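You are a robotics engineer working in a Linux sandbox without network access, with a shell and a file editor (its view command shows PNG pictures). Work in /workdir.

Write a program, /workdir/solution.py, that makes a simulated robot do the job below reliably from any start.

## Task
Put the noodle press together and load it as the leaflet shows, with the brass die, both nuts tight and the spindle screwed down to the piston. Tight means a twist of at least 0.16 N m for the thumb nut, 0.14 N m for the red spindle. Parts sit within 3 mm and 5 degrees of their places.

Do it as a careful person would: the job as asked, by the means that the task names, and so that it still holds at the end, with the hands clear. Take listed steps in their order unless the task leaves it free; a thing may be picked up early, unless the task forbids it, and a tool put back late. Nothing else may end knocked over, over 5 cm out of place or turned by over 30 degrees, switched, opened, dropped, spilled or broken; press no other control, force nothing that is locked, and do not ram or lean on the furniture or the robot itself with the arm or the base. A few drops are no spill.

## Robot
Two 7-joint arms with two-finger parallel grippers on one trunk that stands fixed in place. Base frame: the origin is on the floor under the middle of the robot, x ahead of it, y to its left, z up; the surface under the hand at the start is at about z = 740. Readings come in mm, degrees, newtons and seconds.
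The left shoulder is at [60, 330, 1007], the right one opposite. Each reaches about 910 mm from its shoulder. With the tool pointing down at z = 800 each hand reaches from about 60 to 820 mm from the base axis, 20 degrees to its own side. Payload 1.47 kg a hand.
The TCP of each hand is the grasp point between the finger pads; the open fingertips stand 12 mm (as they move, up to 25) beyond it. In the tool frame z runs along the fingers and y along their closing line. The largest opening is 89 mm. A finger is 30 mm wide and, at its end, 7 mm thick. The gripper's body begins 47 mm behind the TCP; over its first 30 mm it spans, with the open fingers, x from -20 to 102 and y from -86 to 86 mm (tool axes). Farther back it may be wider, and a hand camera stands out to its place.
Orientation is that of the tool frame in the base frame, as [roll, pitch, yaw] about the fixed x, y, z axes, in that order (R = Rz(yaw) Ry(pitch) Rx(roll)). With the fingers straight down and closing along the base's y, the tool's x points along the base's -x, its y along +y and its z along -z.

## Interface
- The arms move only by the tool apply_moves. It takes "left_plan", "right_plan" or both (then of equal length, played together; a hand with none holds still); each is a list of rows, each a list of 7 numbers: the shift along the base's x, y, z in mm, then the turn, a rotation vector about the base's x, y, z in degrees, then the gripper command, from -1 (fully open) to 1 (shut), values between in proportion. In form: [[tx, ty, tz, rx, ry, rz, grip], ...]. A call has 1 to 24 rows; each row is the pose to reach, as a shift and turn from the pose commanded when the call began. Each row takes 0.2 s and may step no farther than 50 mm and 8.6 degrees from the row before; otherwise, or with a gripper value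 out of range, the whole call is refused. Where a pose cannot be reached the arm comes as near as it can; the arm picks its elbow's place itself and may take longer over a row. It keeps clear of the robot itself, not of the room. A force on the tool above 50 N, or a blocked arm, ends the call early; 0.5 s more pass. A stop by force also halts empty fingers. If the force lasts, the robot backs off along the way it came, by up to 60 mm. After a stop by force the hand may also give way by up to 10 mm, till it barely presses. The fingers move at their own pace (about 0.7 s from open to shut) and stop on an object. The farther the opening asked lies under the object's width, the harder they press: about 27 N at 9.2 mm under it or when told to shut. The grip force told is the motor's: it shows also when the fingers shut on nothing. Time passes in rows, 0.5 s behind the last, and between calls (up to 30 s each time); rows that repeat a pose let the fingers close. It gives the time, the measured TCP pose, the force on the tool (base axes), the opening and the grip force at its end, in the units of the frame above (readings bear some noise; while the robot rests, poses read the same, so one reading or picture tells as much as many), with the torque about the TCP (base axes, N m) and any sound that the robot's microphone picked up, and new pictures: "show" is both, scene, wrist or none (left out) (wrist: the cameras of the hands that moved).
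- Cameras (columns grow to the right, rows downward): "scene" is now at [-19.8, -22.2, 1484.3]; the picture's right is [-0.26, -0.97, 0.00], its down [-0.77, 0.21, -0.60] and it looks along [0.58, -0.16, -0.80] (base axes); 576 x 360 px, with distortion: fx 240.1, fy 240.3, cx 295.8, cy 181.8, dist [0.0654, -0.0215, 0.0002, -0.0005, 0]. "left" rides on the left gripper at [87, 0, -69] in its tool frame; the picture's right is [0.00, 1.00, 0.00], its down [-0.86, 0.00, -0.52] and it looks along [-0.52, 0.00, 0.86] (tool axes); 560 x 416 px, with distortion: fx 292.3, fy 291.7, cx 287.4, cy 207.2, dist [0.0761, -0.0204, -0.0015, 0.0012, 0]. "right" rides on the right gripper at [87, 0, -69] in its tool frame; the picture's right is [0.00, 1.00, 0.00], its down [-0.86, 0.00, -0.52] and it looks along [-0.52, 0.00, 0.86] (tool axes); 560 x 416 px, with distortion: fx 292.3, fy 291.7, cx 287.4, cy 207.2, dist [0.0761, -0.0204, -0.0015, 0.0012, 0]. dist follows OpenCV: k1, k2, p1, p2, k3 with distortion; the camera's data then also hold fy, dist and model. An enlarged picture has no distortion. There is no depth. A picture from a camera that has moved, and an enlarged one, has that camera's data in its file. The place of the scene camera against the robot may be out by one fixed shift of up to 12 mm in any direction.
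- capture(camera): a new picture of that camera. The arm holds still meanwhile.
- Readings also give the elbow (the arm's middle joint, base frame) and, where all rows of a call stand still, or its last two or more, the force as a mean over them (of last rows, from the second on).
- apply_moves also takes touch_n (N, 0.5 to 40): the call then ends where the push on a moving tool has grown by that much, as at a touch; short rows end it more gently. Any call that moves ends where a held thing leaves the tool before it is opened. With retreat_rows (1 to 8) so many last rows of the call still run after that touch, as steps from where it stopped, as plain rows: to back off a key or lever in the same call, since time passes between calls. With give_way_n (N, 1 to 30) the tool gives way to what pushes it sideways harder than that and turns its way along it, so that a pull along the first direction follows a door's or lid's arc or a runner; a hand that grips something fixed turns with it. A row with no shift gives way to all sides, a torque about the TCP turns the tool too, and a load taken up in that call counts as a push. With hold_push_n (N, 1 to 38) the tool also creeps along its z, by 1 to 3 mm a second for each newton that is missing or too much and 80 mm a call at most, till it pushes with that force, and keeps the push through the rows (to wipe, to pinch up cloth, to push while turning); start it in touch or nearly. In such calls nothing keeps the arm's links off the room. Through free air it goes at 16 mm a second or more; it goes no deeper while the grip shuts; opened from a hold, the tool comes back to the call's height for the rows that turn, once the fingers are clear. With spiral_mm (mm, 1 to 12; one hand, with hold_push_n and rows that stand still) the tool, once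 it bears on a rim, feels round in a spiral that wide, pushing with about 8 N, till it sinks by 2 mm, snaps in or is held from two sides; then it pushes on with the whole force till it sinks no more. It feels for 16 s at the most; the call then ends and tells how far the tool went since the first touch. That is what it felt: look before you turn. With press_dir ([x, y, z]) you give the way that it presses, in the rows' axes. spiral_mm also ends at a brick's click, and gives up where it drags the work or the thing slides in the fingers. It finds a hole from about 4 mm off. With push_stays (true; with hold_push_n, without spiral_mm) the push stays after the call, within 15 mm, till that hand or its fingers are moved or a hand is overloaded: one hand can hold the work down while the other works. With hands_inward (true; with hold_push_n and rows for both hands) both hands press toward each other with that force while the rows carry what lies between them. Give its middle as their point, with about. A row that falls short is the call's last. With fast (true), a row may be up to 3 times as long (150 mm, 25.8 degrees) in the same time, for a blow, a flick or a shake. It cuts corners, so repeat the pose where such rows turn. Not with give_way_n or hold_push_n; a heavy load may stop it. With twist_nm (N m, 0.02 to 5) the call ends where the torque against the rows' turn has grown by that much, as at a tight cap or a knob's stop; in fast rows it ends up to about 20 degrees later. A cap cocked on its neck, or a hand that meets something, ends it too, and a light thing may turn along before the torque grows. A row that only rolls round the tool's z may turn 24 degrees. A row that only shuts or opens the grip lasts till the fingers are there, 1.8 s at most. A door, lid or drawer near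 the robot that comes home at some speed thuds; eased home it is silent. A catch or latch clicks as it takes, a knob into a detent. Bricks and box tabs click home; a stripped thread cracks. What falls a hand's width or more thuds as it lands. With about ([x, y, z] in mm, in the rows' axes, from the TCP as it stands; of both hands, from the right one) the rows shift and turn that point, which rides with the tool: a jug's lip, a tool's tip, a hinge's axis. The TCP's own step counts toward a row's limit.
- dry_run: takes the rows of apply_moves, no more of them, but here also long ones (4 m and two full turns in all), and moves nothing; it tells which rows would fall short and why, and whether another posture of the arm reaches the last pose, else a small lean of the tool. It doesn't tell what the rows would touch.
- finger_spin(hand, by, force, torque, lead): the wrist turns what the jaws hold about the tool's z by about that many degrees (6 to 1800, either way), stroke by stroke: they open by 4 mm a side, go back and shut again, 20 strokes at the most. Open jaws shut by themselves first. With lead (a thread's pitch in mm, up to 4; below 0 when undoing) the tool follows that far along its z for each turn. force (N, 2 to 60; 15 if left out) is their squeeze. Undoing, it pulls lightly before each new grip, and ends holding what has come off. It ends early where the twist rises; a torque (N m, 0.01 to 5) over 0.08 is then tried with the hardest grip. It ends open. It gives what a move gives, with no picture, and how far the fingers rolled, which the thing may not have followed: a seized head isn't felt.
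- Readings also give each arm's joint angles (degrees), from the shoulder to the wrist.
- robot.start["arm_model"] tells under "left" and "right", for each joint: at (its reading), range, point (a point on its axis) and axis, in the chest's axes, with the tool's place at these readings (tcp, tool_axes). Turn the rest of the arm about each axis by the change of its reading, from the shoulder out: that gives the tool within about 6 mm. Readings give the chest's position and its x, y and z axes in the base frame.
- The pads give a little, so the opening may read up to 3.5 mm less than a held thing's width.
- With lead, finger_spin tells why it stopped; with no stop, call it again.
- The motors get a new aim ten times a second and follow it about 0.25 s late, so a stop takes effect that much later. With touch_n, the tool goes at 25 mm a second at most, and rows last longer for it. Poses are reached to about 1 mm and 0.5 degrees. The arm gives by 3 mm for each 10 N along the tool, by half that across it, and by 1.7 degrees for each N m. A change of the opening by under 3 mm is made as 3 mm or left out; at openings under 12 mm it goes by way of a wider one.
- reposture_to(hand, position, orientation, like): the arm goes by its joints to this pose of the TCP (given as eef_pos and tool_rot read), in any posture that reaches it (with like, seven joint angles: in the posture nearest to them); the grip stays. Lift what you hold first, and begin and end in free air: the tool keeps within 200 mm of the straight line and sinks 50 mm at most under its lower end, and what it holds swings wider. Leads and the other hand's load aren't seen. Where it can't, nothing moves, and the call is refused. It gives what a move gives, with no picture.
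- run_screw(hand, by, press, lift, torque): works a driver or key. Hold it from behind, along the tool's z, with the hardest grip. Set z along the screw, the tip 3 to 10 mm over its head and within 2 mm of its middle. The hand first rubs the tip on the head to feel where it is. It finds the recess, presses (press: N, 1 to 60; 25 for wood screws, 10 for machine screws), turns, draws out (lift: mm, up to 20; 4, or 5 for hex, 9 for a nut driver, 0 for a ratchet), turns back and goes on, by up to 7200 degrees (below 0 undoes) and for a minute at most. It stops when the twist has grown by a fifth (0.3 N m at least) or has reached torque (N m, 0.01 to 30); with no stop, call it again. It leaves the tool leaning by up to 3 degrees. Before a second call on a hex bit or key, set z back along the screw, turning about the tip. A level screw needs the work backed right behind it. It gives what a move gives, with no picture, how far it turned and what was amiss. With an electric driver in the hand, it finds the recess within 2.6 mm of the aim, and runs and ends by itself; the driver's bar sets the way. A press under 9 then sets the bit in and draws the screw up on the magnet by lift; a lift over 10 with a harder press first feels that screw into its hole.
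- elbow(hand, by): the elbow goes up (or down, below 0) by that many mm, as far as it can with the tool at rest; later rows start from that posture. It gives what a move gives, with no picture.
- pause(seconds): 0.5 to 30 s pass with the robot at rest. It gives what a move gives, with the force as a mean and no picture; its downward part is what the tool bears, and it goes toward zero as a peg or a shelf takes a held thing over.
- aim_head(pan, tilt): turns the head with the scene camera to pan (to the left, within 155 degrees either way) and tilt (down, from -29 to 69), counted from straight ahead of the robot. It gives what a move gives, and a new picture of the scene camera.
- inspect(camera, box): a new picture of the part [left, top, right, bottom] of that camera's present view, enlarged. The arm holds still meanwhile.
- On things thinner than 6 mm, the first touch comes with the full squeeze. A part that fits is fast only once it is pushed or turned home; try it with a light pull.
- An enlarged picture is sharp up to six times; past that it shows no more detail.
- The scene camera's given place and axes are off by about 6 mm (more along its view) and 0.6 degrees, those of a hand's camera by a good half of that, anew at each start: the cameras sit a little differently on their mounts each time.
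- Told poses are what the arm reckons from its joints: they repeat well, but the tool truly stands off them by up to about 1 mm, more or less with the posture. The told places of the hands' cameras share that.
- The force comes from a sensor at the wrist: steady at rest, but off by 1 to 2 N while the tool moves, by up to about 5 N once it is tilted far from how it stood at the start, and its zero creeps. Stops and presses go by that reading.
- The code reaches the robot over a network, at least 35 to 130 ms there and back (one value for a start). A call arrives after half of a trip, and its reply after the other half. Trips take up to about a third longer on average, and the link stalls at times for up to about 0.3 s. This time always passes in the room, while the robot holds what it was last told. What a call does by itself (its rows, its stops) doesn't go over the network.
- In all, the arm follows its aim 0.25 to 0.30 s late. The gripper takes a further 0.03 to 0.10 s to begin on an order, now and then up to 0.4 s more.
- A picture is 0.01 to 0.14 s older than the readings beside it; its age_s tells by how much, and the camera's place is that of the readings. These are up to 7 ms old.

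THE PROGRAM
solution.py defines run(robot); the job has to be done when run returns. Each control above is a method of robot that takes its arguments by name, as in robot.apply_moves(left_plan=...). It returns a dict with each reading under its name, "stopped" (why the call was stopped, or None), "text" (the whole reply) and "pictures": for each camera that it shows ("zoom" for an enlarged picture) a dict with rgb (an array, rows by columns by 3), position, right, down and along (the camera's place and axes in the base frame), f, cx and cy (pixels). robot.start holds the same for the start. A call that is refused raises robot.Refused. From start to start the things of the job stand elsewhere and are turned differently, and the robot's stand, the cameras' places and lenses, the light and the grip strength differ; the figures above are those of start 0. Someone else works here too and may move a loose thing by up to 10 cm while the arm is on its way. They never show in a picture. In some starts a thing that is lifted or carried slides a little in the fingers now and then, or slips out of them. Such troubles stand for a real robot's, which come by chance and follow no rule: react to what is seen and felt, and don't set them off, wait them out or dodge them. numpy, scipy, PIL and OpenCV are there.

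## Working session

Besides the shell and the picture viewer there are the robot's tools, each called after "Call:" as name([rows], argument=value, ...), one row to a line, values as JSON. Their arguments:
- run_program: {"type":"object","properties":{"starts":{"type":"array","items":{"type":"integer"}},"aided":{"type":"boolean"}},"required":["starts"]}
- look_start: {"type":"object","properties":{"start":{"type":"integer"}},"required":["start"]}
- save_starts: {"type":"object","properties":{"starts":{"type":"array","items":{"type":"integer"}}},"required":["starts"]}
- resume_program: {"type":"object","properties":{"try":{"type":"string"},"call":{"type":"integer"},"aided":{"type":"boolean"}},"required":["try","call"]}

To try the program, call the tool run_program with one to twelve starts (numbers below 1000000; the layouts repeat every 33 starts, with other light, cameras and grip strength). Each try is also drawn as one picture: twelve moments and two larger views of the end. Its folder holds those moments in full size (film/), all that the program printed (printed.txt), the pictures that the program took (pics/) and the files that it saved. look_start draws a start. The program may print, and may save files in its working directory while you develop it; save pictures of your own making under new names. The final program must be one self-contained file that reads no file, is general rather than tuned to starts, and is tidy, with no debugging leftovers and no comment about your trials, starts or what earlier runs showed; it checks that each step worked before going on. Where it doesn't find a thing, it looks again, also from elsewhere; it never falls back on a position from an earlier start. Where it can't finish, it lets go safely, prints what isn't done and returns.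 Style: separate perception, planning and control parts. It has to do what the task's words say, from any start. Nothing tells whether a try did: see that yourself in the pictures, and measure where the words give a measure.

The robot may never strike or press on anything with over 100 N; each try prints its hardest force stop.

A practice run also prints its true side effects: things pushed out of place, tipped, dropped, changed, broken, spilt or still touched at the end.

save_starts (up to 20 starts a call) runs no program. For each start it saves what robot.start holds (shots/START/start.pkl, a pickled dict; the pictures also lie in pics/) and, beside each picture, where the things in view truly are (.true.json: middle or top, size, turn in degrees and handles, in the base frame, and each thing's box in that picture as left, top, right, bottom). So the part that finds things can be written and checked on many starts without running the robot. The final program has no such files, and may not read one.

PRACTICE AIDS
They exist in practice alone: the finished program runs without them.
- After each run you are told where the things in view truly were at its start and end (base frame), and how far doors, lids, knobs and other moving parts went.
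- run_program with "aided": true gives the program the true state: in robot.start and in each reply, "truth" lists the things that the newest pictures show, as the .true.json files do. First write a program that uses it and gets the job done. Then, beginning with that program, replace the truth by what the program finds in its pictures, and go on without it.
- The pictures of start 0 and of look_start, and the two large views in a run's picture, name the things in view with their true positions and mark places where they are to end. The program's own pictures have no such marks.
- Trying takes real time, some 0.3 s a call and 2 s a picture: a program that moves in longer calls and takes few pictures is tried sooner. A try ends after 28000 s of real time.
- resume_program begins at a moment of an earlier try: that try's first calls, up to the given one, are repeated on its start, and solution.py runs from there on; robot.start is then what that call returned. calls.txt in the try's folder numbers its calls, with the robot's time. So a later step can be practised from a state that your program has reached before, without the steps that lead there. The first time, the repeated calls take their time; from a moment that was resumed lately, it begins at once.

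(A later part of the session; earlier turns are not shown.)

View /workdir/runs/002_start1/pics/000_scene.png

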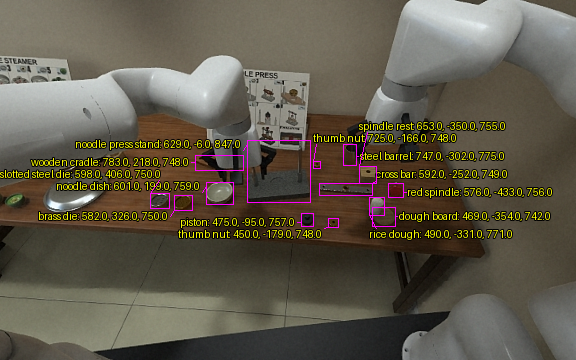

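```bash
cd /workdir; cat > tab.py <<'E'
import json,glob,sys,pickle
for s in range(int(sys.argv[1]),int(sys.argv[2])):
    th={}
    for c in ('scene','left','right'):
        for t in json.load(open(f'shots/{s}/pics/000_{c}.true.json'))['things']:
            th[(t['name'],tuple(t['centre']))]=t
    d=pickle.load(open(f'shots/{s}/start.pkl','rb'))
    print('---',s,d['left_eef_pos'],d['right_eef_pos'],d['head pan, tilt'])
    for k in sorted(th):
        t=th[k]; print('   %-20s'%t['name'],t['centre'],t['size'],t['yaw'],t['tilt'],t['foot_top_z'])
E
python3 tab.py 0 20
```

```text
--- 0 [388.2, 51.2, 1063.4] [442.0, -406.1, 1065.1] [-15.1, 52.8]
   brass die            [427.0, 242.0, 750.0] [57.0, 57.0, 20.0] -3.0 0 [740.0, 760.0]
   cross bar            [430.0, -273.0, 749.0] [192.0, 28.0, 17.0] -83.0 0 [740.0, 757.0]
   dough board          [325.0, -423.0, 742.0] [76.0, 76.0, 5.0] -100.0 0 [740.0, 745.0]
   noodle dish          [409.0, 132.0, 759.0] [91.0, 91.0, 38.0] -108.0 0 [740.0, 778.0]
   noodle press stand   [527.0, -68.0, 847.0] [220.0, 120.0, 215.0] -38.0 0 [740.0, 955.0]
   piston               [326.0, -216.0, 757.0] [42.0, 42.0, 34.0] -176.0 0 [740.0, 774.0]
   red spindle          [296.0, -316.0, 756.0] [47.0, 47.0, 65.0] 177.0 71 [714.0, 798.0]
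   rice dough           [606.0, -266.0, 766.0] [39.0, 39.0, 53.0] 71.0 0 [740.0, 793.0]
   slotted steel die    [451.0, 316.0, 750.0] [57.0, 57.0, 20.0] -100.0 0 [740.0, 760.0]
   spindle rest         [504.0, -440.0, 755.0] [56.0, 56.0, 30.0] -100.0 0 [740.0, 770.0]
   steel barrel         [350.0, 17.0, 775.0] [48.0, 48.0, 70.0] -12.0 0 [740.0, 810.0]
   thumb nut            [326.0, -95.0, 748.0] [30.0, 30.0, 17.0] -90.0 0 [740.0, 757.0]
   thumb nut            [457.0, -500.0, 748.0] [30.0, 30.0, 17.0] -42.0 0 [740.0, 757.0]
   wooden cradle        [597.0, 170.0, 748.0] [196.0, 76.0, 16.0] 113.0 0 [740.0, 756.0]
--- 1 [456.0, 79.3, 1005.8] [397.5, -237.5, 1100.4] [-5.1, 47.9]
   brass die            [582.0, 326.0, 750.0] [57.0, 57.0, 20.0] 0.0 0 [740.0, 760.0]
   cross bar            [592.0, -252.0, 749.0] [192.0, 28.0, 17.0] -101.0 0 [740.0, 757.0]
   dough board          [469.0, -354.0, 742.0] [76.0, 76.0, 5.0] -91.0 0 [740.0, 745.0]
   noodle dish          [601.0, 199.0, 759.0] [91.0, 91.0, 38.0] 17.0 0 [740.0, 778.0]
   noodle press stand   [629.0, -6.0, 847.0] [220.0, 120.0, 215.0] -89.0 0 [740.0, 955.0]
   piston               [475.0, -95.0, 757.0] [42.0, 42.0, 34.0] 19.0 0 [740.0, 774.0]
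   red spindle          [576.0, -433.0, 756.0] [47.0, 47.0, 65.0] -29.0 71 [723.0, 790.0]
   rice dough           [490.0, -331.0, 771.0] [39.0, 39.0, 53.0] -49.0 0 [745.0, 798.0]
   slotted steel die    [598.0, 406.0, 750.0] [57.0, 57.0, 20.0] -100.0 0 [740.0, 760.0]
   spindle rest         [653.0, -350.0, 755.0] [56.0, 56.0, 30.0] -100.0 0 [740.0, 770.0]
   steel barrel         [747.0, -302.0, 775.0] [48.0, 48.0, 70.0] 0.0 0 [740.0, 810.0]
   thumb nut            [450.0, -179.0, 748.0] [30.0, 30.0, 17.0] -20.0 0 [740.0, 757.0]
   thumb nut            [725.0, -166.0, 748.0] [30.0, 30.0, 17.0] 46.0 0 [740.0, 757.0]
   wooden cradle        [783.0, 218.0, 748.0] [196.0, 76.0, 16.0] 76.0 0 [740.0, 756.0]
--- 2 [402.7, 228.8, 1081.8] [385.1, -69.6, 1094.5] [15.7, 55.7]
   brass die            [339.0, 453.0, 750.0] [57.0, 57.0, 20.0] 48.0 0 [740.0, 760.0]
   cross bar            [496.0, -150.0, 749.0] [192.0, 28.0, 17.0] -85.0 0 [740.0, 757.0]
   dough board          [387.0, -114.0, 742.0] [76.0, 76.0, 5.0] -74.0 0 [740.0, 745.0]
   noodle dish          [374.0, 312.0, 759.0] [91.0, 91.0, 38.0] 36.0 0 [740.0, 778.0]
   noodle press stand   [438.0, 118.0, 847.0] [220.0, 120.0, 215.0] -88.0 0 [740.0, 955.0]
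   piston               [565.0, 114.0, 757.0] [42.0, 42.0, 34.0] 43.0 0 [740.0, 774.0]
   red spindle          [650.0, -250.0, 756.0] [47.0, 47.0, 65.0] 62.0 71 [714.0, 798.0]
   rice dough           [372.0, -166.0, 769.0] [39.0, 39.0, 53.0] -141.0 9 [738.0, 799.0]
   spindle rest         [601.0, -165.0, 755.0] [56.0, 56.0, 30.0] -86.0 0 [740.0, 770.0]
   steel barrel         [610.0, -70.0, 775.0] [48.0, 48.0, 70.0] 127.0 0 [740.0, 810.0]
   thumb nut            [331.0, 42.0, 748.0] [30.0, 30.0, 17.0] 12.0 0 [740.0, 757.0]
   thumb nut            [759.0, -64.0, 748.0] [30.0, 30.0, 17.0] 71.0 0 [740.0, 757.0]
   wooden cradle        [554.0, 432.0, 748.0] [196.0, 76.0, 16.0] 163.0 0 [740.0, 756.0]
--- 3 [503.9, 22.6, 1045.8] [422.3, -482.1, 1054.6] [-13.2, 49.4]
   brass die            [466.0, 255.0, 750.0] [57.0, 57.0, 20.0] -114.0 0 [740.0, 760.0]
   cross bar            [443.0, -228.0, 749.0] [192.0, 28.0, 17.0] -127.0 0 [740.0, 757.0]
   dough board          [447.0, -390.0, 742.0] [76.0, 76.0, 5.0] -94.0 0 [740.0, 745.0]
   noodle dish          [474.0, 117.0, 759.0] [91.0, 91.0, 38.0] -22.0 0 [740.0, 778.0]
   noodle press leaflet [886.0, 56.0, 873.0] [420.0, 193.0, 265.0] -93.0 0 [740.0, 1005.0]
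   noodle press stand   [599.0, -52.0, 847.0] [220.0, 120.0, 215.0] -11.0 0 [740.0, 955.0]
   piston               [576.0, -499.0, 757.0] [42.0, 42.0, 34.0] -47.0 0 [740.0, 774.0]
   red spindle          [617.0, -200.0, 756.0] [47.0, 47.0, 65.0] -162.0 71 [715.0, 798.0]
   rice dough           [752.0, -225.0, 766.0] [39.0, 39.0, 53.0] 140.0 0 [740.0, 793.0]
   slotted steel die    [497.0, 359.0, 750.0] [57.0, 57.0, 20.0] -94.0 0 [740.0, 760.0]
   spindle rest         [628.0, -388.0, 755.0] [56.0, 56.0, 30.0] -94.0 0 [740.0, 770.0]
   steel barrel         [383.0, -497.0, 775.0] [48.0, 48.0, 70.0] -174.0 0 [740.0, 810.0]
   thumb nut            [422.0, -6.0, 748.0] [30.0, 30.0, 17.0] -10.0 0 [740.0, 757.0]
   thumb nut            [485.0, -524.0, 748.0] [30.0, 30.0, 17.0] 89.0 0 [740.0, 757.0]
   wooden cradle        [638.0, 249.0, 748.0] [196.0, 76.0, 16.0] 87.0 0 [740.0, 756.0]
--- 4 [518.0, 85.9, 990.4] [424.2, -371.1, 1003.6] [-15.3, 54.2]
   brass die            [442.0, 169.0, 750.0] [57.0, 57.0, 20.0] 133.0 0 [740.0, 760.0]
   cross bar            [600.0, -291.0, 749.0] [192.0, 28.0, 17.0] 167.0 0 [740.0, 757.0]
   dough board          [397.0, -448.0, 742.0] [76.0, 76.0, 5.0] -79.0 0 [740.0, 745.0]
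   noodle dish          [340.0, -124.0, 759.0] [91.0, 91.0, 38.0] 76.0 0 [740.0, 778.0]
   noodle press leaflet [793.0, -80.0, 873.0] [420.0, 193.0, 265.0] -102.0 0 [740.0, 1005.0]
   noodle press stand   [504.0, -104.0, 847.0] [220.0, 120.0, 215.0] -101.0 0 [740.0, 955.0]
   piston               [626.0, -462.0, 757.0] [42.0, 42.0, 34.0] -141.0 0 [740.0, 774.0]
   red spindle          [371.0, -331.0, 756.0] [47.0, 47.0, 65.0] -42.0 71 [716.0, 797.0]
   rice dough           [347.0, -467.0, 769.0] [39.0, 39.0, 53.0] 50.0 9 [738.0, 799.0]
   slotted steel die    [486.0, 312.0, 750.0] [57.0, 57.0, 20.0] -102.0 0 [740.0, 760.0]
   spindle rest         [517.0, -445.0, 755.0] [56.0, 56.0, 30.0] -102.0 0 [740.0, 770.0]
   steel barrel         [368.0, -225.0, 775.0] [48.0, 48.0, 70.0] 57.0 0 [740.0, 810.0]
   thumb nut            [598.0, -370.0, 748.0] [30.0, 30.0, 17.0] 59.0 0 [740.0, 757.0]
   thumb nut            [616.0, -190.0, 748.0] [30.0, 30.0, 17.0] 168.0 0 [740.0, 757.0]
   wooden cradle        [600.0, 140.0, 748.0] [196.0, 76.0, 16.0] -73.0 0 [740.0, 756.0]
--- 5 [421.5, 392.7, 1019.2] [463.0, -4.9, 1045.3] [13.2, 49.3]
   brass die            [339.0, 419.0, 750.0] [57.0, 57.0, 20.0] -11.0 0 [740.0, 760.0]
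   cross bar            [838.0, 16.0, 749.0] [192.0, 28.0, 17.0] -71.0 0 [740.0, 757.0]
   dough board          [515.0, -178.0, 742.0] [76.0, 76.0, 5.0] -77.0 0 [740.0, 745.0]
   noodle dish          [408.0, 323.0, 759.0] [91.0, 91.0, 38.0] 102.0 0 [740.0, 778.0]
   noodle press leaflet [822.0, 384.0, 873.0] [420.0, 193.0, 265.0] -90.0 0 [740.0, 1005.0]
   noodle press stand   [626.0, 206.0, 847.0] [220.0, 120.0, 215.0] 108.0 0 [740.0, 955.0]
   piston               [461.0, 165.0, 757.0] [42.0, 42.0, 34.0] 121.0 0 [740.0, 774.0]
   red spindle          [682.0, -217.0, 756.0] [47.0, 47.0, 65.0] -138.0 71 [723.0, 789.0]
   rice dough           [417.0, -8.0, 766.0] [39.0, 39.0, 53.0] 10.0 0 [740.0, 793.0]
   slotted steel die    [340.0, 551.0, 750.0] [57.0, 57.0, 20.0] -77.0 0 [740.0, 760.0]
   spindle rest         [686.0, -123.0, 755.0] [56.0, 56.0, 30.0] -77.0 0 [740.0, 770.0]
   steel barrel         [436.0, 67.0, 775.0] [48.0, 48.0, 70.0] -144.0 0 [740.0, 810.0]
   thumb nut            [384.0, 194.0, 748.0] [30.0, 30.0, 17.0] -34.0 0 [740.0, 757.0]
   thumb nut            [607.0, 22.0, 748.0] [30.0, 30.0, 17.0] 100.0 0 [740.0, 757.0]
   wooden cradle        [525.0, 532.0, 748.0] [196.0, 76.0, 16.0] 126.0 0 [740.0, 756.0]
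--- 6 [444.8, 127.3, 1030.9] [422.5, -326.3, 1063.5] [-6.4, 49.0]
   brass die            [744.0, 197.0, 750.0] [57.0, 57.0, 20.0] 28.0 0 [740.0, 760.0]
   cross bar            [546.0, -362.0, 749.0] [192.0, 28.0, 17.0] -77.0 0 [740.0, 757.0]
   dough board          [468.0, -380.0, 742.0] [76.0, 76.0, 5.0] -93.0 0 [740.0, 745.0]
   noodle dish          [435.0, -67.0, 759.0] [91.0, 91.0, 38.0] -177.0 0 [740.0, 778.0]
   noodle press stand   [629.0, 20.0, 847.0] [220.0, 120.0, 215.0] 155.0 0 [740.0, 955.0]
   piston               [709.0, -183.0, 757.0] [42.0, 42.0, 34.0] -43.0 0 [740.0, 774.0]
   red spindle          [704.0, -464.0, 756.0] [47.0, 47.0, 65.0] -141.0 71 [715.0, 798.0]
   rice dough           [431.0, -155.0, 766.0] [39.0, 39.0, 53.0] 172.0 0 [740.0, 793.0]
   slotted steel die    [506.0, 369.0, 750.0] [57.0, 57.0, 20.0] -93.0 0 [740.0, 760.0]
   spindle rest         [649.0, -375.0, 755.0] [56.0, 56.0, 30.0] -93.0 0 [740.0, 770.0]
   steel barrel         [546.0, -182.0, 775.0] [48.0, 48.0, 70.0] 25.0 0 [740.0, 810.0]
   thumb nut            [391.0, -260.0, 748.0] [30.0, 30.0, 17.0] -119.0 0 [740.0, 757.0]
   thumb nut            [804.0, -301.0, 748.0] [30.0, 30.0, 17.0] 100.0 0 [740.0, 757.0]
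   wooden cradle        [630.0, 291.0, 748.0] [196.0, 76.0, 16.0] -87.0 0 [740.0, 756.0]
--- 7 [410.2, 492.2, 1022.9] [390.6, 32.7, 1095.1] [17.8, 50.2]
   brass die            [322.0, 515.0, 750.0] [57.0, 57.0, 20.0] -59.0 0 [740.0, 760.0]
   cross bar            [557.0, 98.0, 749.0] [192.0, 28.0, 17.0] 24.0 0 [740.0, 757.0]
   dough board          [526.0, -106.0, 742.0] [76.0, 76.0, 5.0] -75.0 0 [740.0, 745.0]
   noodle dish          [351.0, 393.0, 759.0] [91.0, 91.0, 38.0] -7.0 0 [740.0, 778.0]
   noodle press stand   [534.0, 280.0, 847.0] [220.0, 120.0, 215.0] -69.0 0 [740.0, 955.0]
   piston               [375.0, 242.0, 757.0] [42.0, 42.0, 34.0] -52.0 0 [740.0, 774.0]
   red spindle          [701.0, -132.0, 756.0] [47.0, 47.0, 65.0] 92.0 71 [723.0, 789.0]
   rice dough           [629.0, -154.0, 766.0] [39.0, 39.0, 53.0] 108.0 0 [740.0, 793.0]
   slotted steel die    [333.0, 618.0, 750.0] [57.0, 57.0, 20.0] -75.0 0 [740.0, 760.0]
   steel barrel         [662.0, 309.0, 775.0] [48.0, 48.0, 70.0] 25.0 0 [740.0, 810.0]
   thumb nut            [441.0, 29.0, 748.0] [30.0, 30.0, 17.0] 14.0 0 [740.0, 757.0]
   thumb nut            [721.0, 139.0, 748.0] [30.0, 30.0, 17.0] -67.0 0 [740.0, 757.0]
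   wooden cradle        [513.0, 578.0, 748.0] [196.0, 76.0, 16.0] 137.0 0 [740.0, 756.0]
--- 8 [389.3, 36.2, 1069.1] [389.1, -297.2, 1047.8] [-8.5, 49.6]
   brass die            [506.0, 121.0, 750.0] [57.0, 57.0, 20.0] 148.0 0 [740.0, 760.0]
   cross bar            [408.0, -537.0, 749.0] [192.0, 28.0, 17.0] -33.0 0 [740.0, 757.0]
   dough board          [387.0, -416.0, 742.0] [76.0, 76.0, 5.0] -100.0 0 [740.0, 745.0]
   noodle dish          [614.0, 97.0, 759.0] [91.0, 91.0, 38.0] -93.0 0 [740.0, 778.0]
   noodle press stand   [554.0, -67.0, 847.0] [220.0, 120.0, 215.0] -29.0 0 [740.0, 955.0]
   piston               [599.0, -222.0, 757.0] [42.0, 42.0, 34.0] -99.0 0 [740.0, 774.0]
   red spindle          [550.0, -346.0, 756.0] [47.0, 47.0, 65.0] -86.0 71 [715.0, 798.0]
   rice dough           [457.0, -191.0, 766.0] [39.0, 39.0, 53.0] 41.0 0 [740.0, 793.0]
   slotted steel die    [509.0, 324.0, 750.0] [57.0, 57.0, 20.0] -100.0 0 [740.0, 760.0]
   spindle rest         [567.0, -432.0, 755.0] [56.0, 56.0, 30.0] -100.0 0 [740.0, 770.0]
   steel barrel         [444.0, -271.0, 775.0] [48.0, 48.0, 70.0] -40.0 0 [740.0, 810.0]
   thumb nut            [370.0, -331.0, 748.0] [30.0, 30.0, 17.0] -48.0 0 [740.0, 757.0]
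   thumb nut            [730.0, -405.0, 748.0] [30.0, 30.0, 17.0] 160.0 0 [740.0, 757.0]
   wooden cradle        [714.0, 308.0, 748.0] [196.0, 76.0, 16.0] 135.0 0 [740.0, 756.0]
--- 9 [371.8, 124.1, 1100.1] [412.5, -209.2, 1018.9] [6.5, 46.1]
   brass die            [472.0, 389.0, 750.0] [57.0, 57.0, 20.0] 27.0 0 [740.0, 760.0]
   cross bar            [640.0, -146.0, 749.0] [192.0, 28.0, 17.0] -94.0 0 [740.0, 757.0]
   dough board          [557.0, -206.0, 742.0] [76.0, 76.0, 5.0] -87.0 0 [740.0, 745.0]
   noodle dish          [504.0, 202.0, 759.0] [91.0, 91.0, 38.0] 75.0 0 [740.0, 778.0]
   noodle press stand   [680.0, 150.0, 847.0] [220.0, 120.0, 215.0] 91.0 0 [740.0, 955.0]
   piston               [574.0, -317.0, 757.0] [42.0, 42.0, 34.0] 134.0 0 [740.0, 774.0]
   red spindle          [713.0, -22.0, 756.0] [47.0, 47.0, 65.0] 74.0 71 [723.0, 789.0]
   rice dough           [509.0, 10.0, 766.0] [39.0, 39.0, 53.0] 79.0 0 [740.0, 793.0]
   spindle rest         [736.0, -181.0, 755.0] [56.0, 56.0, 30.0] -87.0 0 [740.0, 770.0]
   steel barrel         [697.0, -315.0, 775.0] [48.0, 48.0, 70.0] 154.0 0 [740.0, 810.0]
   thumb nut            [862.0, 95.0, 748.0] [30.0, 30.0, 17.0] 2.0 0 [740.0, 757.0]
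   thumb nut            [886.0, -66.0, 748.0] [30.0, 30.0, 17.0] -154.0 0 [740.0, 757.0]
   wooden cradle        [667.0, 371.0, 748.0] [196.0, 76.0, 16.0] 145.0 0 [740.0, 756.0]
--- 10 [374.8, 113.6, 1089.7] [416.0, -322.9, 1037.6] [-2.5, 46.9]
   brass die            [584.0, 281.0, 750.0] [57.0, 57.0, 20.0] 1.0 0 [740.0, 760.0]
   cross bar            [639.0, -231.0, 749.0] [192.0, 28.0, 17.0] 28.0 0 [740.0, 757.0]
   dough board          [527.0, -389.0, 742.0] [76.0, 76.0, 5.0] -94.0 0 [740.0, 745.0]
   noodle dish          [498.0, 27.0, 759.0] [91.0, 91.0, 38.0] 60.0 0 [740.0, 778.0]
   noodle press stand   [672.0, 42.0, 847.0] [220.0, 120.0, 215.0] -79.0 0 [740.0, 955.0]
   piston               [535.0, -472.0, 757.0] [42.0, 42.0, 34.0] -82.0 0 [740.0, 774.0]
   red spindle          [604.0, -343.0, 756.0] [47.0, 47.0, 65.0] 111.0 71 [714.0, 798.0]
   rice dough           [700.0, -469.0, 766.0] [39.0, 39.0, 53.0] -19.0 0 [740.0, 793.0]
   spindle rest         [707.0, -387.0, 755.0] [56.0, 56.0, 30.0] -94.0 0 [740.0, 770.0]
   steel barrel         [493.0, -193.0, 775.0] [48.0, 48.0, 70.0] 2.0 0 [740.0, 810.0]
   thumb nut            [510.0, -111.0, 748.0] [30.0, 30.0, 17.0] 165.0 0 [740.0, 757.0]
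   thumb nut            [837.0, -316.0, 748.0] [30.0, 30.0, 17.0] -10.0 0 [740.0, 757.0]
   wooden cradle        [723.0, 346.0, 748.0] [196.0, 76.0, 16.0] -80.0 0 [740.0, 756.0]
--- 11 [451.3, 102.6, 1033.7] [462.3, -267.6, 1004.1] [3.5, 51.3]
   brass die            [621.0, 177.0, 750.0] [57.0, 57.0, 20.0] -157.0 0 [740.0, 760.0]
   cross bar            [800.0, -225.0, 749.0] [192.0, 28.0, 17.0] -63.0 0 [740.0, 757.0]
   dough board          [421.0, -283.0, 742.0] [76.0, 76.0, 5.0] -98.0 0 [740.0, 745.0]
   noodle dish          [452.0, 204.0, 759.0] [91.0, 91.0, 38.0] -3.0 0 [740.0, 778.0]
   noodle press stand   [599.0, 22.0, 847.0] [220.0, 120.0, 215.0] -7.0 0 [740.0, 955.0]
   piston               [356.0, -266.0, 757.0] [42.0, 42.0, 34.0] -72.0 0 [740.0, 774.0]
   red spindle          [667.0, -173.0, 756.0] [47.0, 47.0, 65.0] -40.0 71 [715.0, 798.0]
   rice dough           [504.0, -182.0, 766.0] [39.0, 39.0, 53.0] 163.0 0 [740.0, 793.0]
   spindle rest         [601.0, -293.0, 755.0] [56.0, 56.0, 30.0] -98.0 0 [740.0, 770.0]
   steel barrel         [435.0, -387.0, 775.0] [48.0, 48.0, 70.0] 83.0 0 [740.0, 810.0]
   thumb nut            [421.0, -126.0, 748.0] [30.0, 30.0, 17.0] 110.0 0 [740.0, 757.0]
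   thumb nut            [588.0, -164.0, 748.0] [30.0, 30.0, 17.0] 80.0 0 [740.0, 757.0]
   wooden cradle        [544.0, 334.0, 748.0] [196.0, 76.0, 16.0] 154.0 0 [740.0, 756.0]
--- 12 [455.2, 192.5, 1009.8] [461.4, -218.9, 1076.8] [-0.3, 47.1]
   brass die            [758.0, 148.0, 750.0] [57.0, 57.0, 20.0] 128.0 0 [740.0, 760.0]
   cross bar            [807.0, -172.0, 749.0] [192.0, 28.0, 17.0] 8.0 0 [740.0, 757.0]
   dough board          [513.0, -383.0, 742.0] [76.0, 76.0, 5.0] -97.0 0 [740.0, 745.0]
   noodle dish          [511.0, 214.0, 759.0] [91.0, 91.0, 38.0] -16.0 0 [740.0, 778.0]
   noodle press stand   [679.0, 29.0, 847.0] [220.0, 120.0, 215.0] -9.0 0 [740.0, 955.0]
   piston               [741.0, -270.0, 757.0] [42.0, 42.0, 34.0] -180.0 0 [740.0, 774.0]
   red spindle          [557.0, -142.0, 756.0] [47.0, 47.0, 65.0] -65.0 71 [719.0, 794.0]
   rice dough           [595.0, -389.0, 766.0] [39.0, 39.0, 53.0] -150.0 0 [740.0, 793.0]
   slotted steel die    [596.0, 363.0, 750.0] [57.0, 57.0, 20.0] -97.0 0 [740.0, 760.0]
   spindle rest         [694.0, -389.0, 755.0] [56.0, 56.0, 30.0] -97.0 0 [740.0, 770.0]
   steel barrel         [507.0, -33.0, 775.0] [48.0, 48.0, 70.0] -171.0 0 [740.0, 810.0]
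   thumb nut            [472.0, -263.0, 748.0] [30.0, 30.0, 17.0] -132.0 0 [740.0, 757.0]
   thumb nut            [613.0, -168.0, 748.0] [30.0, 30.0, 17.0] 43.0 0 [740.0, 757.0]
   wooden cradle        [704.0, 352.0, 748.0] [196.0, 76.0, 16.0] 93.0 0 [740.0, 756.0]
--- 13 [385.1, 71.8, 1081.7] [401.7, -332.1, 1080.7] [-11.6, 55.3]
   brass die            [547.0, 84.0, 750.0] [57.0, 57.0, 20.0] 106.0 0 [740.0, 760.0]
   cross bar            [546.0, -532.0, 749.0] [192.0, 28.0, 17.0] -179.0 0 [740.0, 757.0]
   dough board          [509.0, -438.0, 742.0] [76.0, 76.0, 5.0] -90.0 0 [740.0, 745.0]
   noodle dish          [393.0, 152.0, 759.0] [91.0, 91.0, 38.0] -166.0 0 [740.0, 778.0]
   noodle press stand   [438.0, -93.0, 847.0] [220.0, 120.0, 215.0] -174.0 0 [740.0, 955.0]
   piston               [624.0, -77.0, 757.0] [42.0, 42.0, 34.0] 21.0 0 [740.0, 774.0]
   red spindle          [359.0, -295.0, 756.0] [47.0, 47.0, 65.0] -154.0 71 [715.0, 797.0]
   rice dough           [553.0, -419.0, 769.0] [39.0, 39.0, 53.0] -173.0 12 [739.0, 800.0]
   slotted steel die    [343.0, 286.0, 750.0] [57.0, 57.0, 20.0] -82.0 0 [740.0, 760.0]
   spindle rest         [624.0, -418.0, 755.0] [56.0, 56.0, 30.0] -82.0 0 [740.0, 770.0]
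   steel barrel         [610.0, -290.0, 775.0] [48.0, 48.0, 70.0] 140.0 0 [740.0, 810.0]
   thumb nut            [472.0, -196.0, 748.0] [30.0, 30.0, 17.0] 117.0 0 [740.0, 757.0]
   thumb nut            [688.0, -312.0, 748.0] [30.0, 30.0, 17.0] -121.0 0 [740.0, 757.0]
   wooden cradle        [560.0, 273.0, 748.0] [196.0, 76.0, 16.0] -88.0 0 [740.0, 756.0]
--- 14 [462.2, 21.9, 1071.1] [369.9, -278.3, 1094.4] [-11.5, 49.7]
   brass die            [511.0, 110.0, 750.0] [57.0, 57.0, 20.0] -99.0 0 [740.0, 760.0]
   cross bar            [531.0, -316.0, 749.0] [192.0, 28.0, 17.0] -174.0 0 [740.0, 757.0]
   dough board          [435.0, -445.0, 742.0] [76.0, 76.0, 5.0] -98.0 0 [740.0, 745.0]
   noodle dish          [427.0, -159.0, 759.0] [91.0, 91.0, 38.0] 72.0 0 [740.0, 778.0]
   noodle press stand   [584.0, -109.0, 847.0] [220.0, 120.0, 215.0] -88.0 0 [740.0, 955.0]
   piston               [360.0, -427.0, 757.0] [42.0, 42.0, 34.0] -107.0 0 [740.0, 774.0]
   red spindle          [540.0, -529.0, 756.0] [47.0, 47.0, 65.0] -134.0 71 [715.0, 798.0]
   rice dough           [359.0, -518.0, 766.0] [39.0, 39.0, 53.0] -14.0 0 [740.0, 793.0]
   slotted steel die    [533.0, 299.0, 750.0] [57.0, 57.0, 20.0] -98.0 0 [740.0, 760.0]
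   steel barrel         [789.0, -314.0, 775.0] [48.0, 48.0, 70.0] -128.0 0 [740.0, 810.0]
   thumb nut            [395.0, -251.0, 748.0] [30.0, 30.0, 17.0] -87.0 0 [740.0, 757.0]
   thumb nut            [723.0, -52.0, 748.0] [30.0, 30.0, 17.0] 43.0 0 [740.0, 757.0]
   wooden cradle        [666.0, 180.0, 748.0] [196.0, 76.0, 16.0] 109.0 0 [740.0, 756.0]
--- 15 [460.9, 43.1, 1020.9] [419.5, -331.3, 1057.0] [-15.2, 52.6]
   brass die            [439.0, 209.0, 750.0] [57.0, 57.0, 20.0] -97.0 0 [740.0, 760.0]
   cross bar            [635.0, -365.0, 749.0] [192.0, 28.0, 17.0] -143.0 0 [740.0, 757.0]
   dough board          [339.0, -458.0, 742.0] [76.0, 76.0, 5.0] -102.0 0 [740.0, 745.0]
   noodle dish          [421.0, 99.0, 759.0] [91.0, 91.0, 38.0] -83.0 0 [740.0, 778.0]
   noodle press leaflet [802.0, -38.0, 873.0] [420.0, 193.0, 265.0] -105.0 0 [740.0, 1005.0]
   noodle press stand   [468.0, -105.0, 847.0] [220.0, 120.0, 215.0] 19.0 0 [740.0, 955.0]
   piston               [330.0, -286.0, 757.0] [42.0, 42.0, 34.0] 118.0 0 [740.0, 774.0]
   red spindle          [512.0, -349.0, 756.0] [47.0, 47.0, 65.0] 44.0 71 [723.0, 789.0]
   rice dough           [272.0, -532.0, 766.0] [39.0, 39.0, 53.0] -34.0 0 [740.0, 793.0]
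   slotted steel die    [491.0, 277.0, 750.0] [57.0, 57.0, 20.0] -102.0 0 [740.0, 760.0]
   spindle rest         [518.0, -481.0, 755.0] [56.0, 56.0, 30.0] -102.0 0 [740.0, 770.0]
   steel barrel         [445.0, -448.0, 775.0] [48.0, 48.0, 70.0] -23.0 0 [740.0, 810.0]
   thumb nut            [621.0, -211.0, 748.0] [30.0, 30.0, 17.0] -5.0 0 [740.0, 757.0]
   thumb nut            [632.0, -120.0, 748.0] [30.0, 30.0, 17.0] 74.0 0 [740.0, 757.0]
   wooden cradle        [630.0, 119.0, 748.0] [196.0, 76.0, 16.0] -79.0 0 [740.0, 756.0]
--- 16 [389.8, 37.2, 1061.4] [369.5, -278.3, 1088.5] [-3.0, 54.0]
   brass die            [414.0, 261.0, 750.0] [57.0, 57.0, 20.0] -161.0 0 [740.0, 760.0]
   cross bar            [412.0, -147.0, 749.0] [192.0, 28.0, 17.0] -93.0 0 [740.0, 757.0]
   dough board          [401.0, -321.0, 742.0] [76.0, 76.0, 5.0] -92.0 0 [740.0, 745.0]
   noodle dish          [390.0, 79.0, 759.0] [91.0, 91.0, 38.0] -179.0 0 [740.0, 778.0]
   noodle press stand   [534.0, 25.0, 847.0] [220.0, 120.0, 215.0] -87.0 0 [740.0, 955.0]
   piston               [490.0, -390.0, 757.0] [42.0, 42.0, 34.0] 149.0 0 [740.0, 774.0]
   red spindle          [355.0, -424.0, 756.0] [47.0, 47.0, 65.0] 99.0 71 [716.0, 797.0]
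   rice dough           [729.0, -327.0, 766.0] [39.0, 39.0, 53.0] -129.0 0 [740.0, 793.0]
   spindle rest         [582.0, -314.0, 755.0] [56.0, 56.0, 30.0] -92.0 0 [740.0, 770.0]
   steel barrel         [304.0, -274.0, 775.0] [48.0, 48.0, 70.0] -42.0 0 [740.0, 810.0]
   thumb nut            [364.0, -36.0, 748.0] [30.0, 30.0, 17.0] 20.0 0 [740.0, 757.0]
   thumb nut            [492.0, -220.0, 748.0] [30.0, 30.0, 17.0] 87.0 0 [740.0, 757.0]
   wooden cradle        [573.0, 310.0, 748.0] [196.0, 76.0, 16.0] -58.0 0 [740.0, 756.0]
--- 17 [446.3, 207.7, 1049.6] [377.4, -103.2, 1083.1] [6.1, 48.0]
   brass die            [511.0, 415.0, 750.0] [57.0, 57.0, 20.0] -85.0 0 [740.0, 760.0]
   cross bar            [671.0, -82.0, 749.0] [192.0, 28.0, 17.0] 85.0 0 [740.0, 757.0]
   dough board          [587.0, -241.0, 742.0] [76.0, 76.0, 5.0] -88.0 0 [740.0, 745.0]
   noodle dish          [564.0, 319.0, 759.0] [91.0, 91.0, 38.0] -88.0 0 [740.0, 778.0]
   noodle press stand   [606.0, 147.0, 847.0] [220.0, 120.0, 215.0] -86.0 0 [740.0, 955.0]
   piston               [738.0, 124.0, 757.0] [42.0, 42.0, 34.0] 46.0 0 [740.0, 774.0]
   red spindle          [557.0, -265.0, 759.0] [47.0, 47.0, 65.0] 63.0 76 [728.0, 789.0]
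   rice dough           [645.0, -318.0, 766.0] [39.0, 39.0, 53.0] 89.0 0 [740.0, 793.0]
   slotted steel die    [558.0, 509.0, 750.0] [57.0, 57.0, 20.0] -88.0 0 [740.0, 760.0]
   steel barrel         [590.0, -50.0, 775.0] [48.0, 48.0, 70.0] -133.0 0 [740.0, 810.0]
   thumb nut            [504.0, 93.0, 748.0] [30.0, 30.0, 17.0] -55.0 0 [740.0, 757.0]
   thumb nut            [770.0, -63.0, 748.0] [30.0, 30.0, 17.0] 80.0 0 [740.0, 757.0]
   wooden cradle        [719.0, 437.0, 748.0] [196.0, 76.0, 16.0] 58.0 0 [740.0, 756.0]
--- 18 [414.3, 516.3, 1065.1] [390.2, -248.2, 1087.4] [-8.7, 49.1]
   brass die            [528.0, 244.0, 750.0] [57.0, 57.0, 20.0] -127.0 0 [740.0, 760.0]
   cross bar            [582.0, -380.0, 749.0] [192.0, 28.0, 17.0] 87.0 0 [740.0, 757.0]
   dough board          [481.0, -420.0, 742.0] [76.0, 76.0, 5.0] -96.0 0 [740.0, 745.0]
   noodle dish          [518.0, 123.0, 759.0] [91.0, 91.0, 38.0] -80.0 0 [740.0, 778.0]
   noodle press stand   [574.0, -74.0, 847.0] [220.0, 120.0, 215.0] 82.0 0 [740.0, 955.0]
   pandan rice cake     [565.0, 792.0, 753.0] [48.0, 48.0, 26.0] -96.0 0 [740.0, 766.0]
   piston               [708.0, -288.0, 757.0] [42.0, 42.0, 34.0] -178.0 0 [740.0, 774.0]
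   red spindle          [546.0, -550.0, 756.0] [47.0, 47.0, 65.0] -62.0 71 [714.0, 798.0]
   rice dough           [683.0, -163.0, 766.0] [39.0, 39.0, 53.0] 78.0 0 [740.0, 793.0]
   slotted steel die    [554.0, 326.0, 750.0] [57.0, 57.0, 20.0] -96.0 0 [740.0, 760.0]
   steamer lid          [616.0, 629.0, 766.0] [192.0, 192.0, 52.0] -96.0 0 [740.0, 792.0]
   steel barrel         [517.0, -285.0, 775.0] [48.0, 48.0, 70.0] 44.0 0 [740.0, 810.0]
   thumb nut            [426.0, -219.0, 748.0] [30.0, 30.0, 17.0] -66.0 0 [740.0, 757.0]
   thumb nut            [698.0, -55.0, 748.0] [30.0, 30.0, 17.0] 131.0 0 [740.0, 757.0]
   wooden cradle        [721.0, 149.0, 748.0] [196.0, 76.0, 16.0] 101.0 0 [740.0, 756.0]
--- 19 [392.1, 246.4, 1101.4] [386.1, -64.2, 1059.0] [1.6, 53.8]
   brass die            [405.0, 373.0, 750.0] [57.0, 57.0, 20.0] -4.0 0 [740.0, 760.0]
   cross bar            [589.0, -95.0, 749.0] [192.0, 28.0, 17.0] -83.0 0 [740.0, 757.0]
   dough board          [465.0, -206.0, 742.0] [76.0, 76.0, 5.0] -67.0 0 [740.0, 745.0]
   noodle dish          [370.0, 253.0, 759.0] [91.0, 91.0, 38.0] -46.0 0 [740.0, 778.0]
   noodle press stand   [554.0, 150.0, 847.0] [220.0, 120.0, 215.0] -81.0 0 [740.0, 955.0]
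   piston               [588.0, -279.0, 757.0] [42.0, 42.0, 34.0] -87.0 0 [740.0, 774.0]
   red spindle          [667.0, 176.0, 756.0] [47.0, 47.0, 65.0] -165.0 71 [723.0, 789.0]
   rice dough           [472.0, -157.0, 769.0] [39.0, 39.0, 53.0] -174.0 11 [739.0, 800.0]
   spindle rest         [664.0, -155.0, 755.0] [56.0, 56.0, 30.0] -83.0 0 [740.0, 770.0]
   steel barrel         [441.0, -82.0, 775.0] [48.0, 48.0, 70.0] -11.0 0 [740.0, 810.0]
   thumb nut            [421.0, 19.0, 748.0] [30.0, 30.0, 17.0] -162.0 0 [740.0, 757.0]
   thumb nut            [696.0, -37.0, 748.0] [30.0, 30.0, 17.0] -79.0 0 [740.0, 757.0]
   wooden cradle        [632.0, 473.0, 748.0] [196.0, 76.0, 16.0] -76.0 0 [740.0, 756.0]
```

```bash
cd /workdir; cat > solution.py <<'E'
import numpy as np
from PIL import Image
def run(robot):
    def mv(l=(0,0,0),r=(0,0,0),n=8):
        L=[[l[0]*i/n,l[1]*i/n,l[2]*i/n,0,0,0,-1] for i in range(1,n+1)]
        R=[[r[0]*i/n,r[1]*i/n,r[2]*i/n,0,0,0,-1] for i in range(1,n+1)]
        return robot.apply_moves(left_plan=L,right_plan=R)
    o=mv(l=(-50,330,30),r=(0,-50,30))
    print(o['text'])
    o=robot.aim_head(pan=0,tilt=40)
    print(o['text'])
    o=robot.inspect(camera='scene',box=[200,80,380,220])
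    print(o['text'])
    print({k:(v if k!='rgb' else v.shape) for k,v in o['pictures']['zoom'].items()})
    o=robot.inspect(camera='scene',box=[230,110,330,170])
    print({k:(v if k!='rgb' else v.shape) for k,v in o['pictures']['zoom'].items()})
E
```

```text
(no output)
```

Call:
run_program(starts=[0], aided=true)

```text
start 0: the program ran to its end; ended at 4 s after 4 calls; force stops 0; side effects: none; picture: runs/003_start0/film.png
truly, at the start (base frame, mm): noodle press stand middle [527.0, -68.0, 847.0], turned -38.0 degrees; noodle dish middle [409.0, 132.0, 759.0], turned -108.0 degrees; wooden cradle middle [597.0, 170.0, 748.0], turned 113.0 degrees; brass die middle [427.0, 242.0, 750.0], turned -3.0 degrees; steel barrel middle [350.0, 17.0, 775.0], turned -12.0 degrees; rice dough middle [606.0, -266.0, 766.0], turned 71.0 degrees; piston middle [326.0, -216.0, 757.0], turned -176.0 degrees; cross bar middle [430.0, -273.0, 749.0], turned -83.0 degrees; thumb nut middle [457.0, -500.0, 748.0], turned -42.0 degrees; thumb nut middle [326.0, -95.0, 748.0], turned -90.0 degrees; red spindle middle [296.0, -316.0, 756.0], turned 177.0 degrees; spindle rest middle [504.0, -440.0, 755.0], turned -100.0 degrees; dough board middle [325.0, -423.0, 742.0], turned -100.0 degrees; slotted steel die middle [451.0, 316.0, 750.0], turned -100.0 degrees
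truly, at the end (base frame, mm): noodle press stand middle [527.0, -68.0, 847.0], turned -38.0 degrees; noodle dish middle [409.0, 132.0, 759.0], turned -108.0 degrees; wooden cradle middle [597.0, 170.0, 748.0], turned 113.0 degrees; brass die middle [427.0, 242.0, 750.0], turned -3.0 degrees; steel barrel middle [350.0, 17.0, 775.0], turned -12.0 degrees; rice dough middle [606.0, -266.0, 766.0], turned 71.0 degrees; piston middle [326.0, -216.0, 757.0], turned -176.0 degrees; cross bar middle [430.0, -273.0, 749.0], turned -83.0 degrees; thumb nut middle [457.0, -500.0, 748.0], turned -42.0 degrees; thumb nut middle [326.0, -95.0, 748.0], turned -90.0 degrees; red spindle middle [296.0, -316.0, 756.0], turned 177.0 degrees; spindle rest middle [504.0, -440.0, 755.0], turned -100.0 degrees; slotted steel die middle [451.0, 316.0, 750.0], turned -100.0 degrees; dough board middle [325.0, -423.0, 742.0], turned -100.0 degrees
t: 2.2
left_eef_pos: [337.9, 381.6, 1093.1]
left_tool_rot: [-179.8, 0.0, 180.0]
left_ft_force: [-0.2, -0.3, -0.2]
left_torque: [0.02, -0.03, 0.0]
left_grip_width: 88.8
left_gripper_force: 0.1
left_joint angles: [32.5, -44.7, -26.8, 128.2, -18.3, 92.9, -168.3]
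left_elbow: [-73.0, 443.0, 1248.1]
right_eef_pos: [442.1, -456.4, 1095.2]
right_tool_rot: [179.9, 0.0, 180.0]
right_ft_force: [0.1, -0.1, -0.1]
right_torque: [0.02, 0.01, 0.01]
right_grip_width: 88.8
right_gripper_force: 0.1
right_joint angles: [-66.7, -19.9, 39.6, 110.7, 12.6, 85.1, 150.1]
right_elbow: [66.0, -260.0, 1296.1]
left joints allow a turn about the tool's z of: [80.0, -360.0]
right joints allow a turn about the tool's z of: [70.0, -340.0]
chest position: [-0.0, -0.0, 1007.0]
chest axes: [[1.0, 0.0, 0.0], [0.0, 1.0, 0.0001], [0.0, -0.0001, 1.0]]
head pan, tilt: [-15.1, 52.8]
t: 3.4
left_eef_pos: [338.1, 381.4, 1093.2]
left_tool_rot: [-180.0, 0.0, -179.9]
left_ft_force: [-0.1, 0.1, -0.1]
left_torque: [-0.02, -0.02, 0.0]
left_grip_width: 88.8
left_gripper_force: 0.1
left_joint angles: [32.4, -44.5, -26.6, 128.2, -18.3, 93.0, -168.2]
left_elbow: [-73.0, 442.0, 1249.2]
right_eef_pos: [442.0, -456.6, 1095.4]
right_tool_rot: [-180.0, 0.0, 180.0]
right_ft_force: [0.3, 0.4, -0.1]
right_torque: [-0.05, 0.04, 0.01]
right_grip_width: 88.8
right_gripper_force: 0.1
right_joint angles: [-66.7, -19.9, 39.6, 110.7, 12.6, 85.1, 150.1]
right_elbow: [66.0, -260.0, 1296.1]
chest position: [-0.0, 0.1, 1007.0]
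chest axes: [[1.0, 0.0, 0.0], [0.0, 1.0, 0.0], [0.0, 0.0, 1.0]]
head pan, tilt: [0.1, 40.0]
2.58 times; it has an f, cx and cy of its own
{'position': array([-3.4000e+00,  1.0000e-01,  1.5048e+03]), 'right': array([ 0.0016, -1.    ,  0.    ]), 'down': array([-0.6434, -0.001 , -0.7656]), 'along': array([ 0.7656,  0.0012, -0.6434]), 'f': 620.3, 'cx': 302.4, 'cy': 259.9, 'age_s': 0.052, 'rgb': (358, 576, 3)}
{'position': array([-3.4000e+00,  1.0000e-01,  1.5048e+03]), 'right': array([ 0.0016, -1.    ,  0.    ]), 'down': array([-0.6433, -0.001 , -0.7656]), 'along': array([ 0.7656,  0.0012, -0.6433]), 'f': 1388.3, 'cx': 378.2, 'cy': 419.2, 'age_s': 0.035, 'rgb': (358, 576, 3)}
```

```bash
cd /workdir; ls -R runs/003_start0; cat runs/003_start0/calls.txt
```

```text
runs/003_start0:
calls.txt
film
film.png
pics
printed.txt
solution.py

runs/003_start0/film:
00_0s.png
01_0s.png
02_0s.png
03_3s.png
04_3s.png
05_3s.png
06_3s.png
07_3s.png
08_3s.png
09_4s.png
10_4s.png
11_4s.png

runs/003_start0/pics:
000_left.json
000_left.png
000_right.json
000_right.png
000_scene.json
000_scene.png
002_scene.json
002_scene.png
003_zoom.json
003_zoom.png
004_zoom.json
004_zoom.png
1 2.2 s apply_moves
2 3.4 s aim_head
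3 3.5 s inspect
4 3.5 s inspect
```

View /workdir/runs/003_start0/film.png

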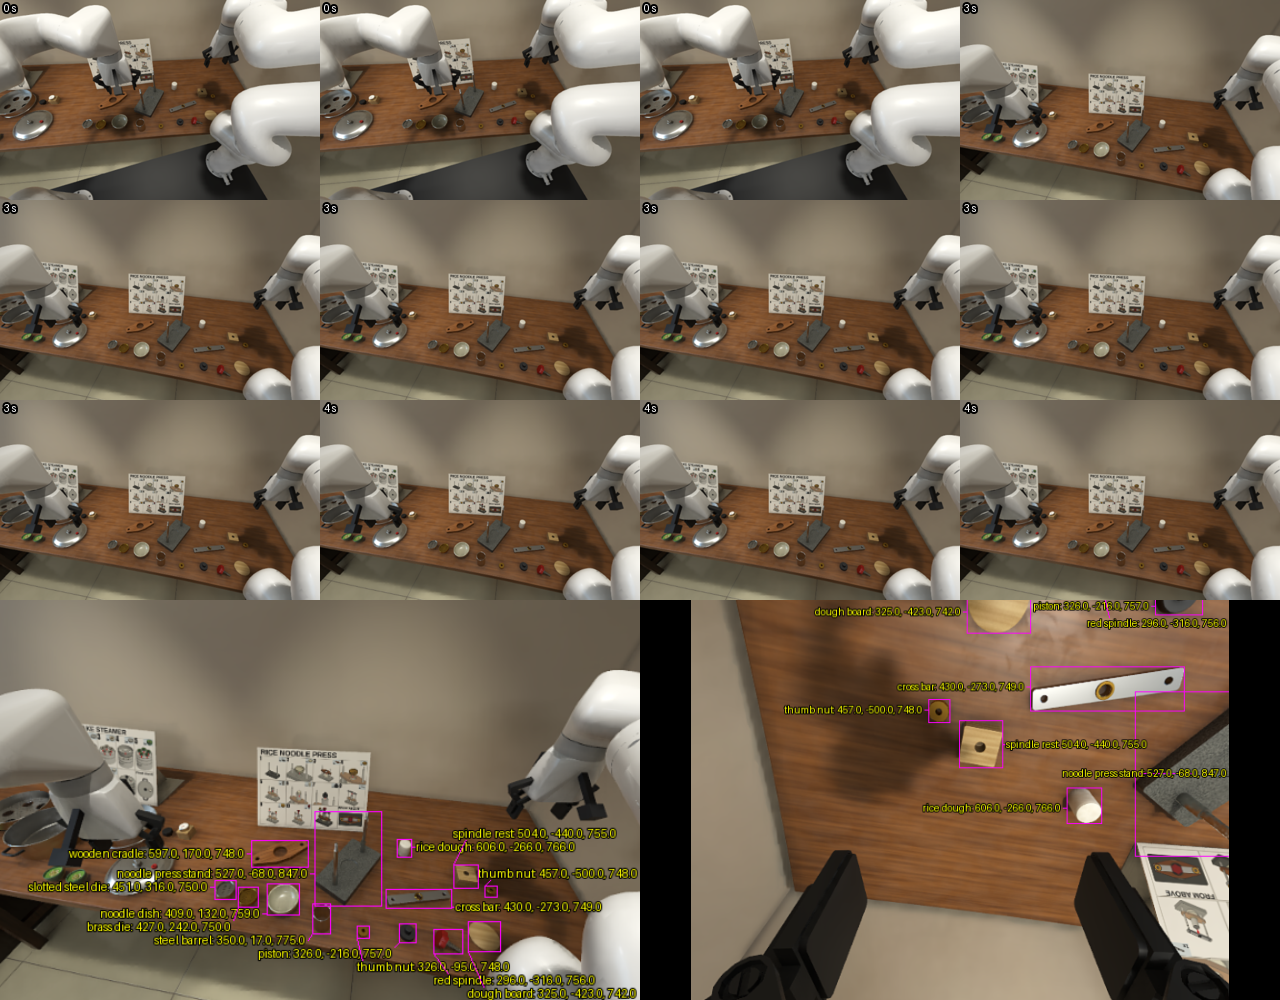

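```bash
cd /workdir; cat > solution.py <<'E'
import numpy as np
from scipy.spatial.transform import Rotation as Rot
def run(robot):
    def mv(l=(0,0,0,0,0,0),r=(0,0,0,0,0,0),n=8):
        L=[[v*i/n for v in l]+[-1] for i in range(1,n+1)]
        R=[[v*i/n for v in r]+[-1] for i in range(1,n+1)]
        return robot.apply_moves(left_plan=L,right_plan=R)
    o=mv(l=(-50,330,30,0,0,0),r=(0,-50,30,0,0,0))
    o=robot.aim_head(pan=0,tilt=40)
    for b in ([228,128,340,214],[228,135,288,175],[280,135,340,175],[228,170,288,210],[280,170,340,210]):
        o=robot.inspect(camera='scene',box=b)
    o=mv(l=(200,-330,-30,0,-35,0),n=12)
    print(o['text'])
    o=robot.capture(camera='left')
    for b in ([140,100,420,310],):
        o=robot.inspect(camera='left',box=b)
E
```

```text
(no output)
```

Call:
run_program(starts=[0], aided=true)

```text
start 0: the program ran to its end; ended at 7 s after 10 calls; force stops 0; side effects: none; picture: runs/004_start0/film.png
truly, at the start (base frame, mm): noodle press stand middle [527.0, -68.0, 847.0], turned -38.0 degrees; noodle dish middle [409.0, 132.0, 759.0], turned -108.0 degrees; wooden cradle middle [597.0, 170.0, 748.0], turned 113.0 degrees; brass die middle [427.0, 242.0, 750.0], turned -3.0 degrees; steel barrel middle [350.0, 17.0, 775.0], turned -12.0 degrees; rice dough middle [606.0, -266.0, 766.0], turned 71.0 degrees; piston middle [326.0, -216.0, 757.0], turned -176.0 degrees; cross bar middle [430.0, -273.0, 749.0], turned -83.0 degrees; thumb nut middle [457.0, -500.0, 748.0], turned -42.0 degrees; thumb nut middle [326.0, -95.0, 748.0], turned -90.0 degrees; red spindle middle [296.0, -316.0, 756.0], turned 177.0 degrees; spindle rest middle [504.0, -440.0, 755.0], turned -100.0 degrees; dough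 board middle [325.0, -423.0, 742.0], turned -100.0 degrees; slotted steel die middle [451.0, 316.0, 750.0], turned -100.0 degrees
truly, at the end (base frame, mm): noodle press stand middle [527.0, -68.0, 847.0], turned -38.0 degrees; noodle dish middle [409.0, 132.0, 759.0], turned -108.0 degrees; wooden cradle middle [597.0, 170.0, 748.0], turned 113.0 degrees; brass die middle [427.0, 242.0, 750.0], turned -3.0 degrees; steel barrel middle [350.0, 17.0, 775.0], turned -12.0 degrees; rice dough middle [606.0, -266.0, 766.0], turned 71.0 degrees; piston middle [326.0, -216.0, 757.0], turned -176.0 degrees; cross bar middle [430.0, -273.0, 749.0], turned -83.0 degrees; thumb nut middle [457.0, -500.0, 748.0], turned -42.0 degrees; thumb nut middle [326.0, -95.0, 748.0], turned -90.0 degrees; red spindle middle [296.0, -316.0, 756.0], turned 177.0 degrees; spindle rest middle [504.0, -440.0, 755.0], turned -100.0 degrees; noodle press leaflet middle [814.0, 62.0, 873.0], turned -94.0 degrees; dough board middle [325.0, -423.0, 742.0], turned -100.0 degrees; slotted steel die middle [451.0, 316.0, 750.0], turned -100.0 degrees
t: 6.7
left_eef_pos: [538.5, 51.1, 1062.6]
left_tool_rot: [-179.9, 35.0, -179.8]
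left_ft_force: [-1.2, 0.7, -0.6]
left_torque: [-0.11, -0.21, -0.06]
left_grip_width: 88.8
left_gripper_force: 0.1
left_joint angles: [44.6, -5.2, -8.4, 118.3, -31.7, 41.9, -124.5]
left_elbow: [82.9, 317.9, 1304.2]
right_eef_pos: [442.0, -456.5, 1095.4]
right_tool_rot: [-180.0, 0.0, 180.0]
right_ft_force: [0.7, 0.2, 0.0]
right_torque: [-0.03, 0.09, 0.01]
right_grip_width: 88.8
right_gripper_force: 0.0
right_joint angles: [-66.7, -19.9, 39.6, 110.7, 12.6, 85.0, 150.1]
right_elbow: [66.0, -260.0, 1296.1]
left joints allow a turn about the tool's z of: [50.0, -300.0]
right joints allow a turn about the tool's z of: [70.0, -340.0]
chest position: [-0.0, 0.1, 1007.0]
chest axes: [[1.0, 0.0, 0.0], [0.0, 1.0, 0.0], [0.0, 0.0, 1.0]]
head pan, tilt: [0.1, 40.0]
```

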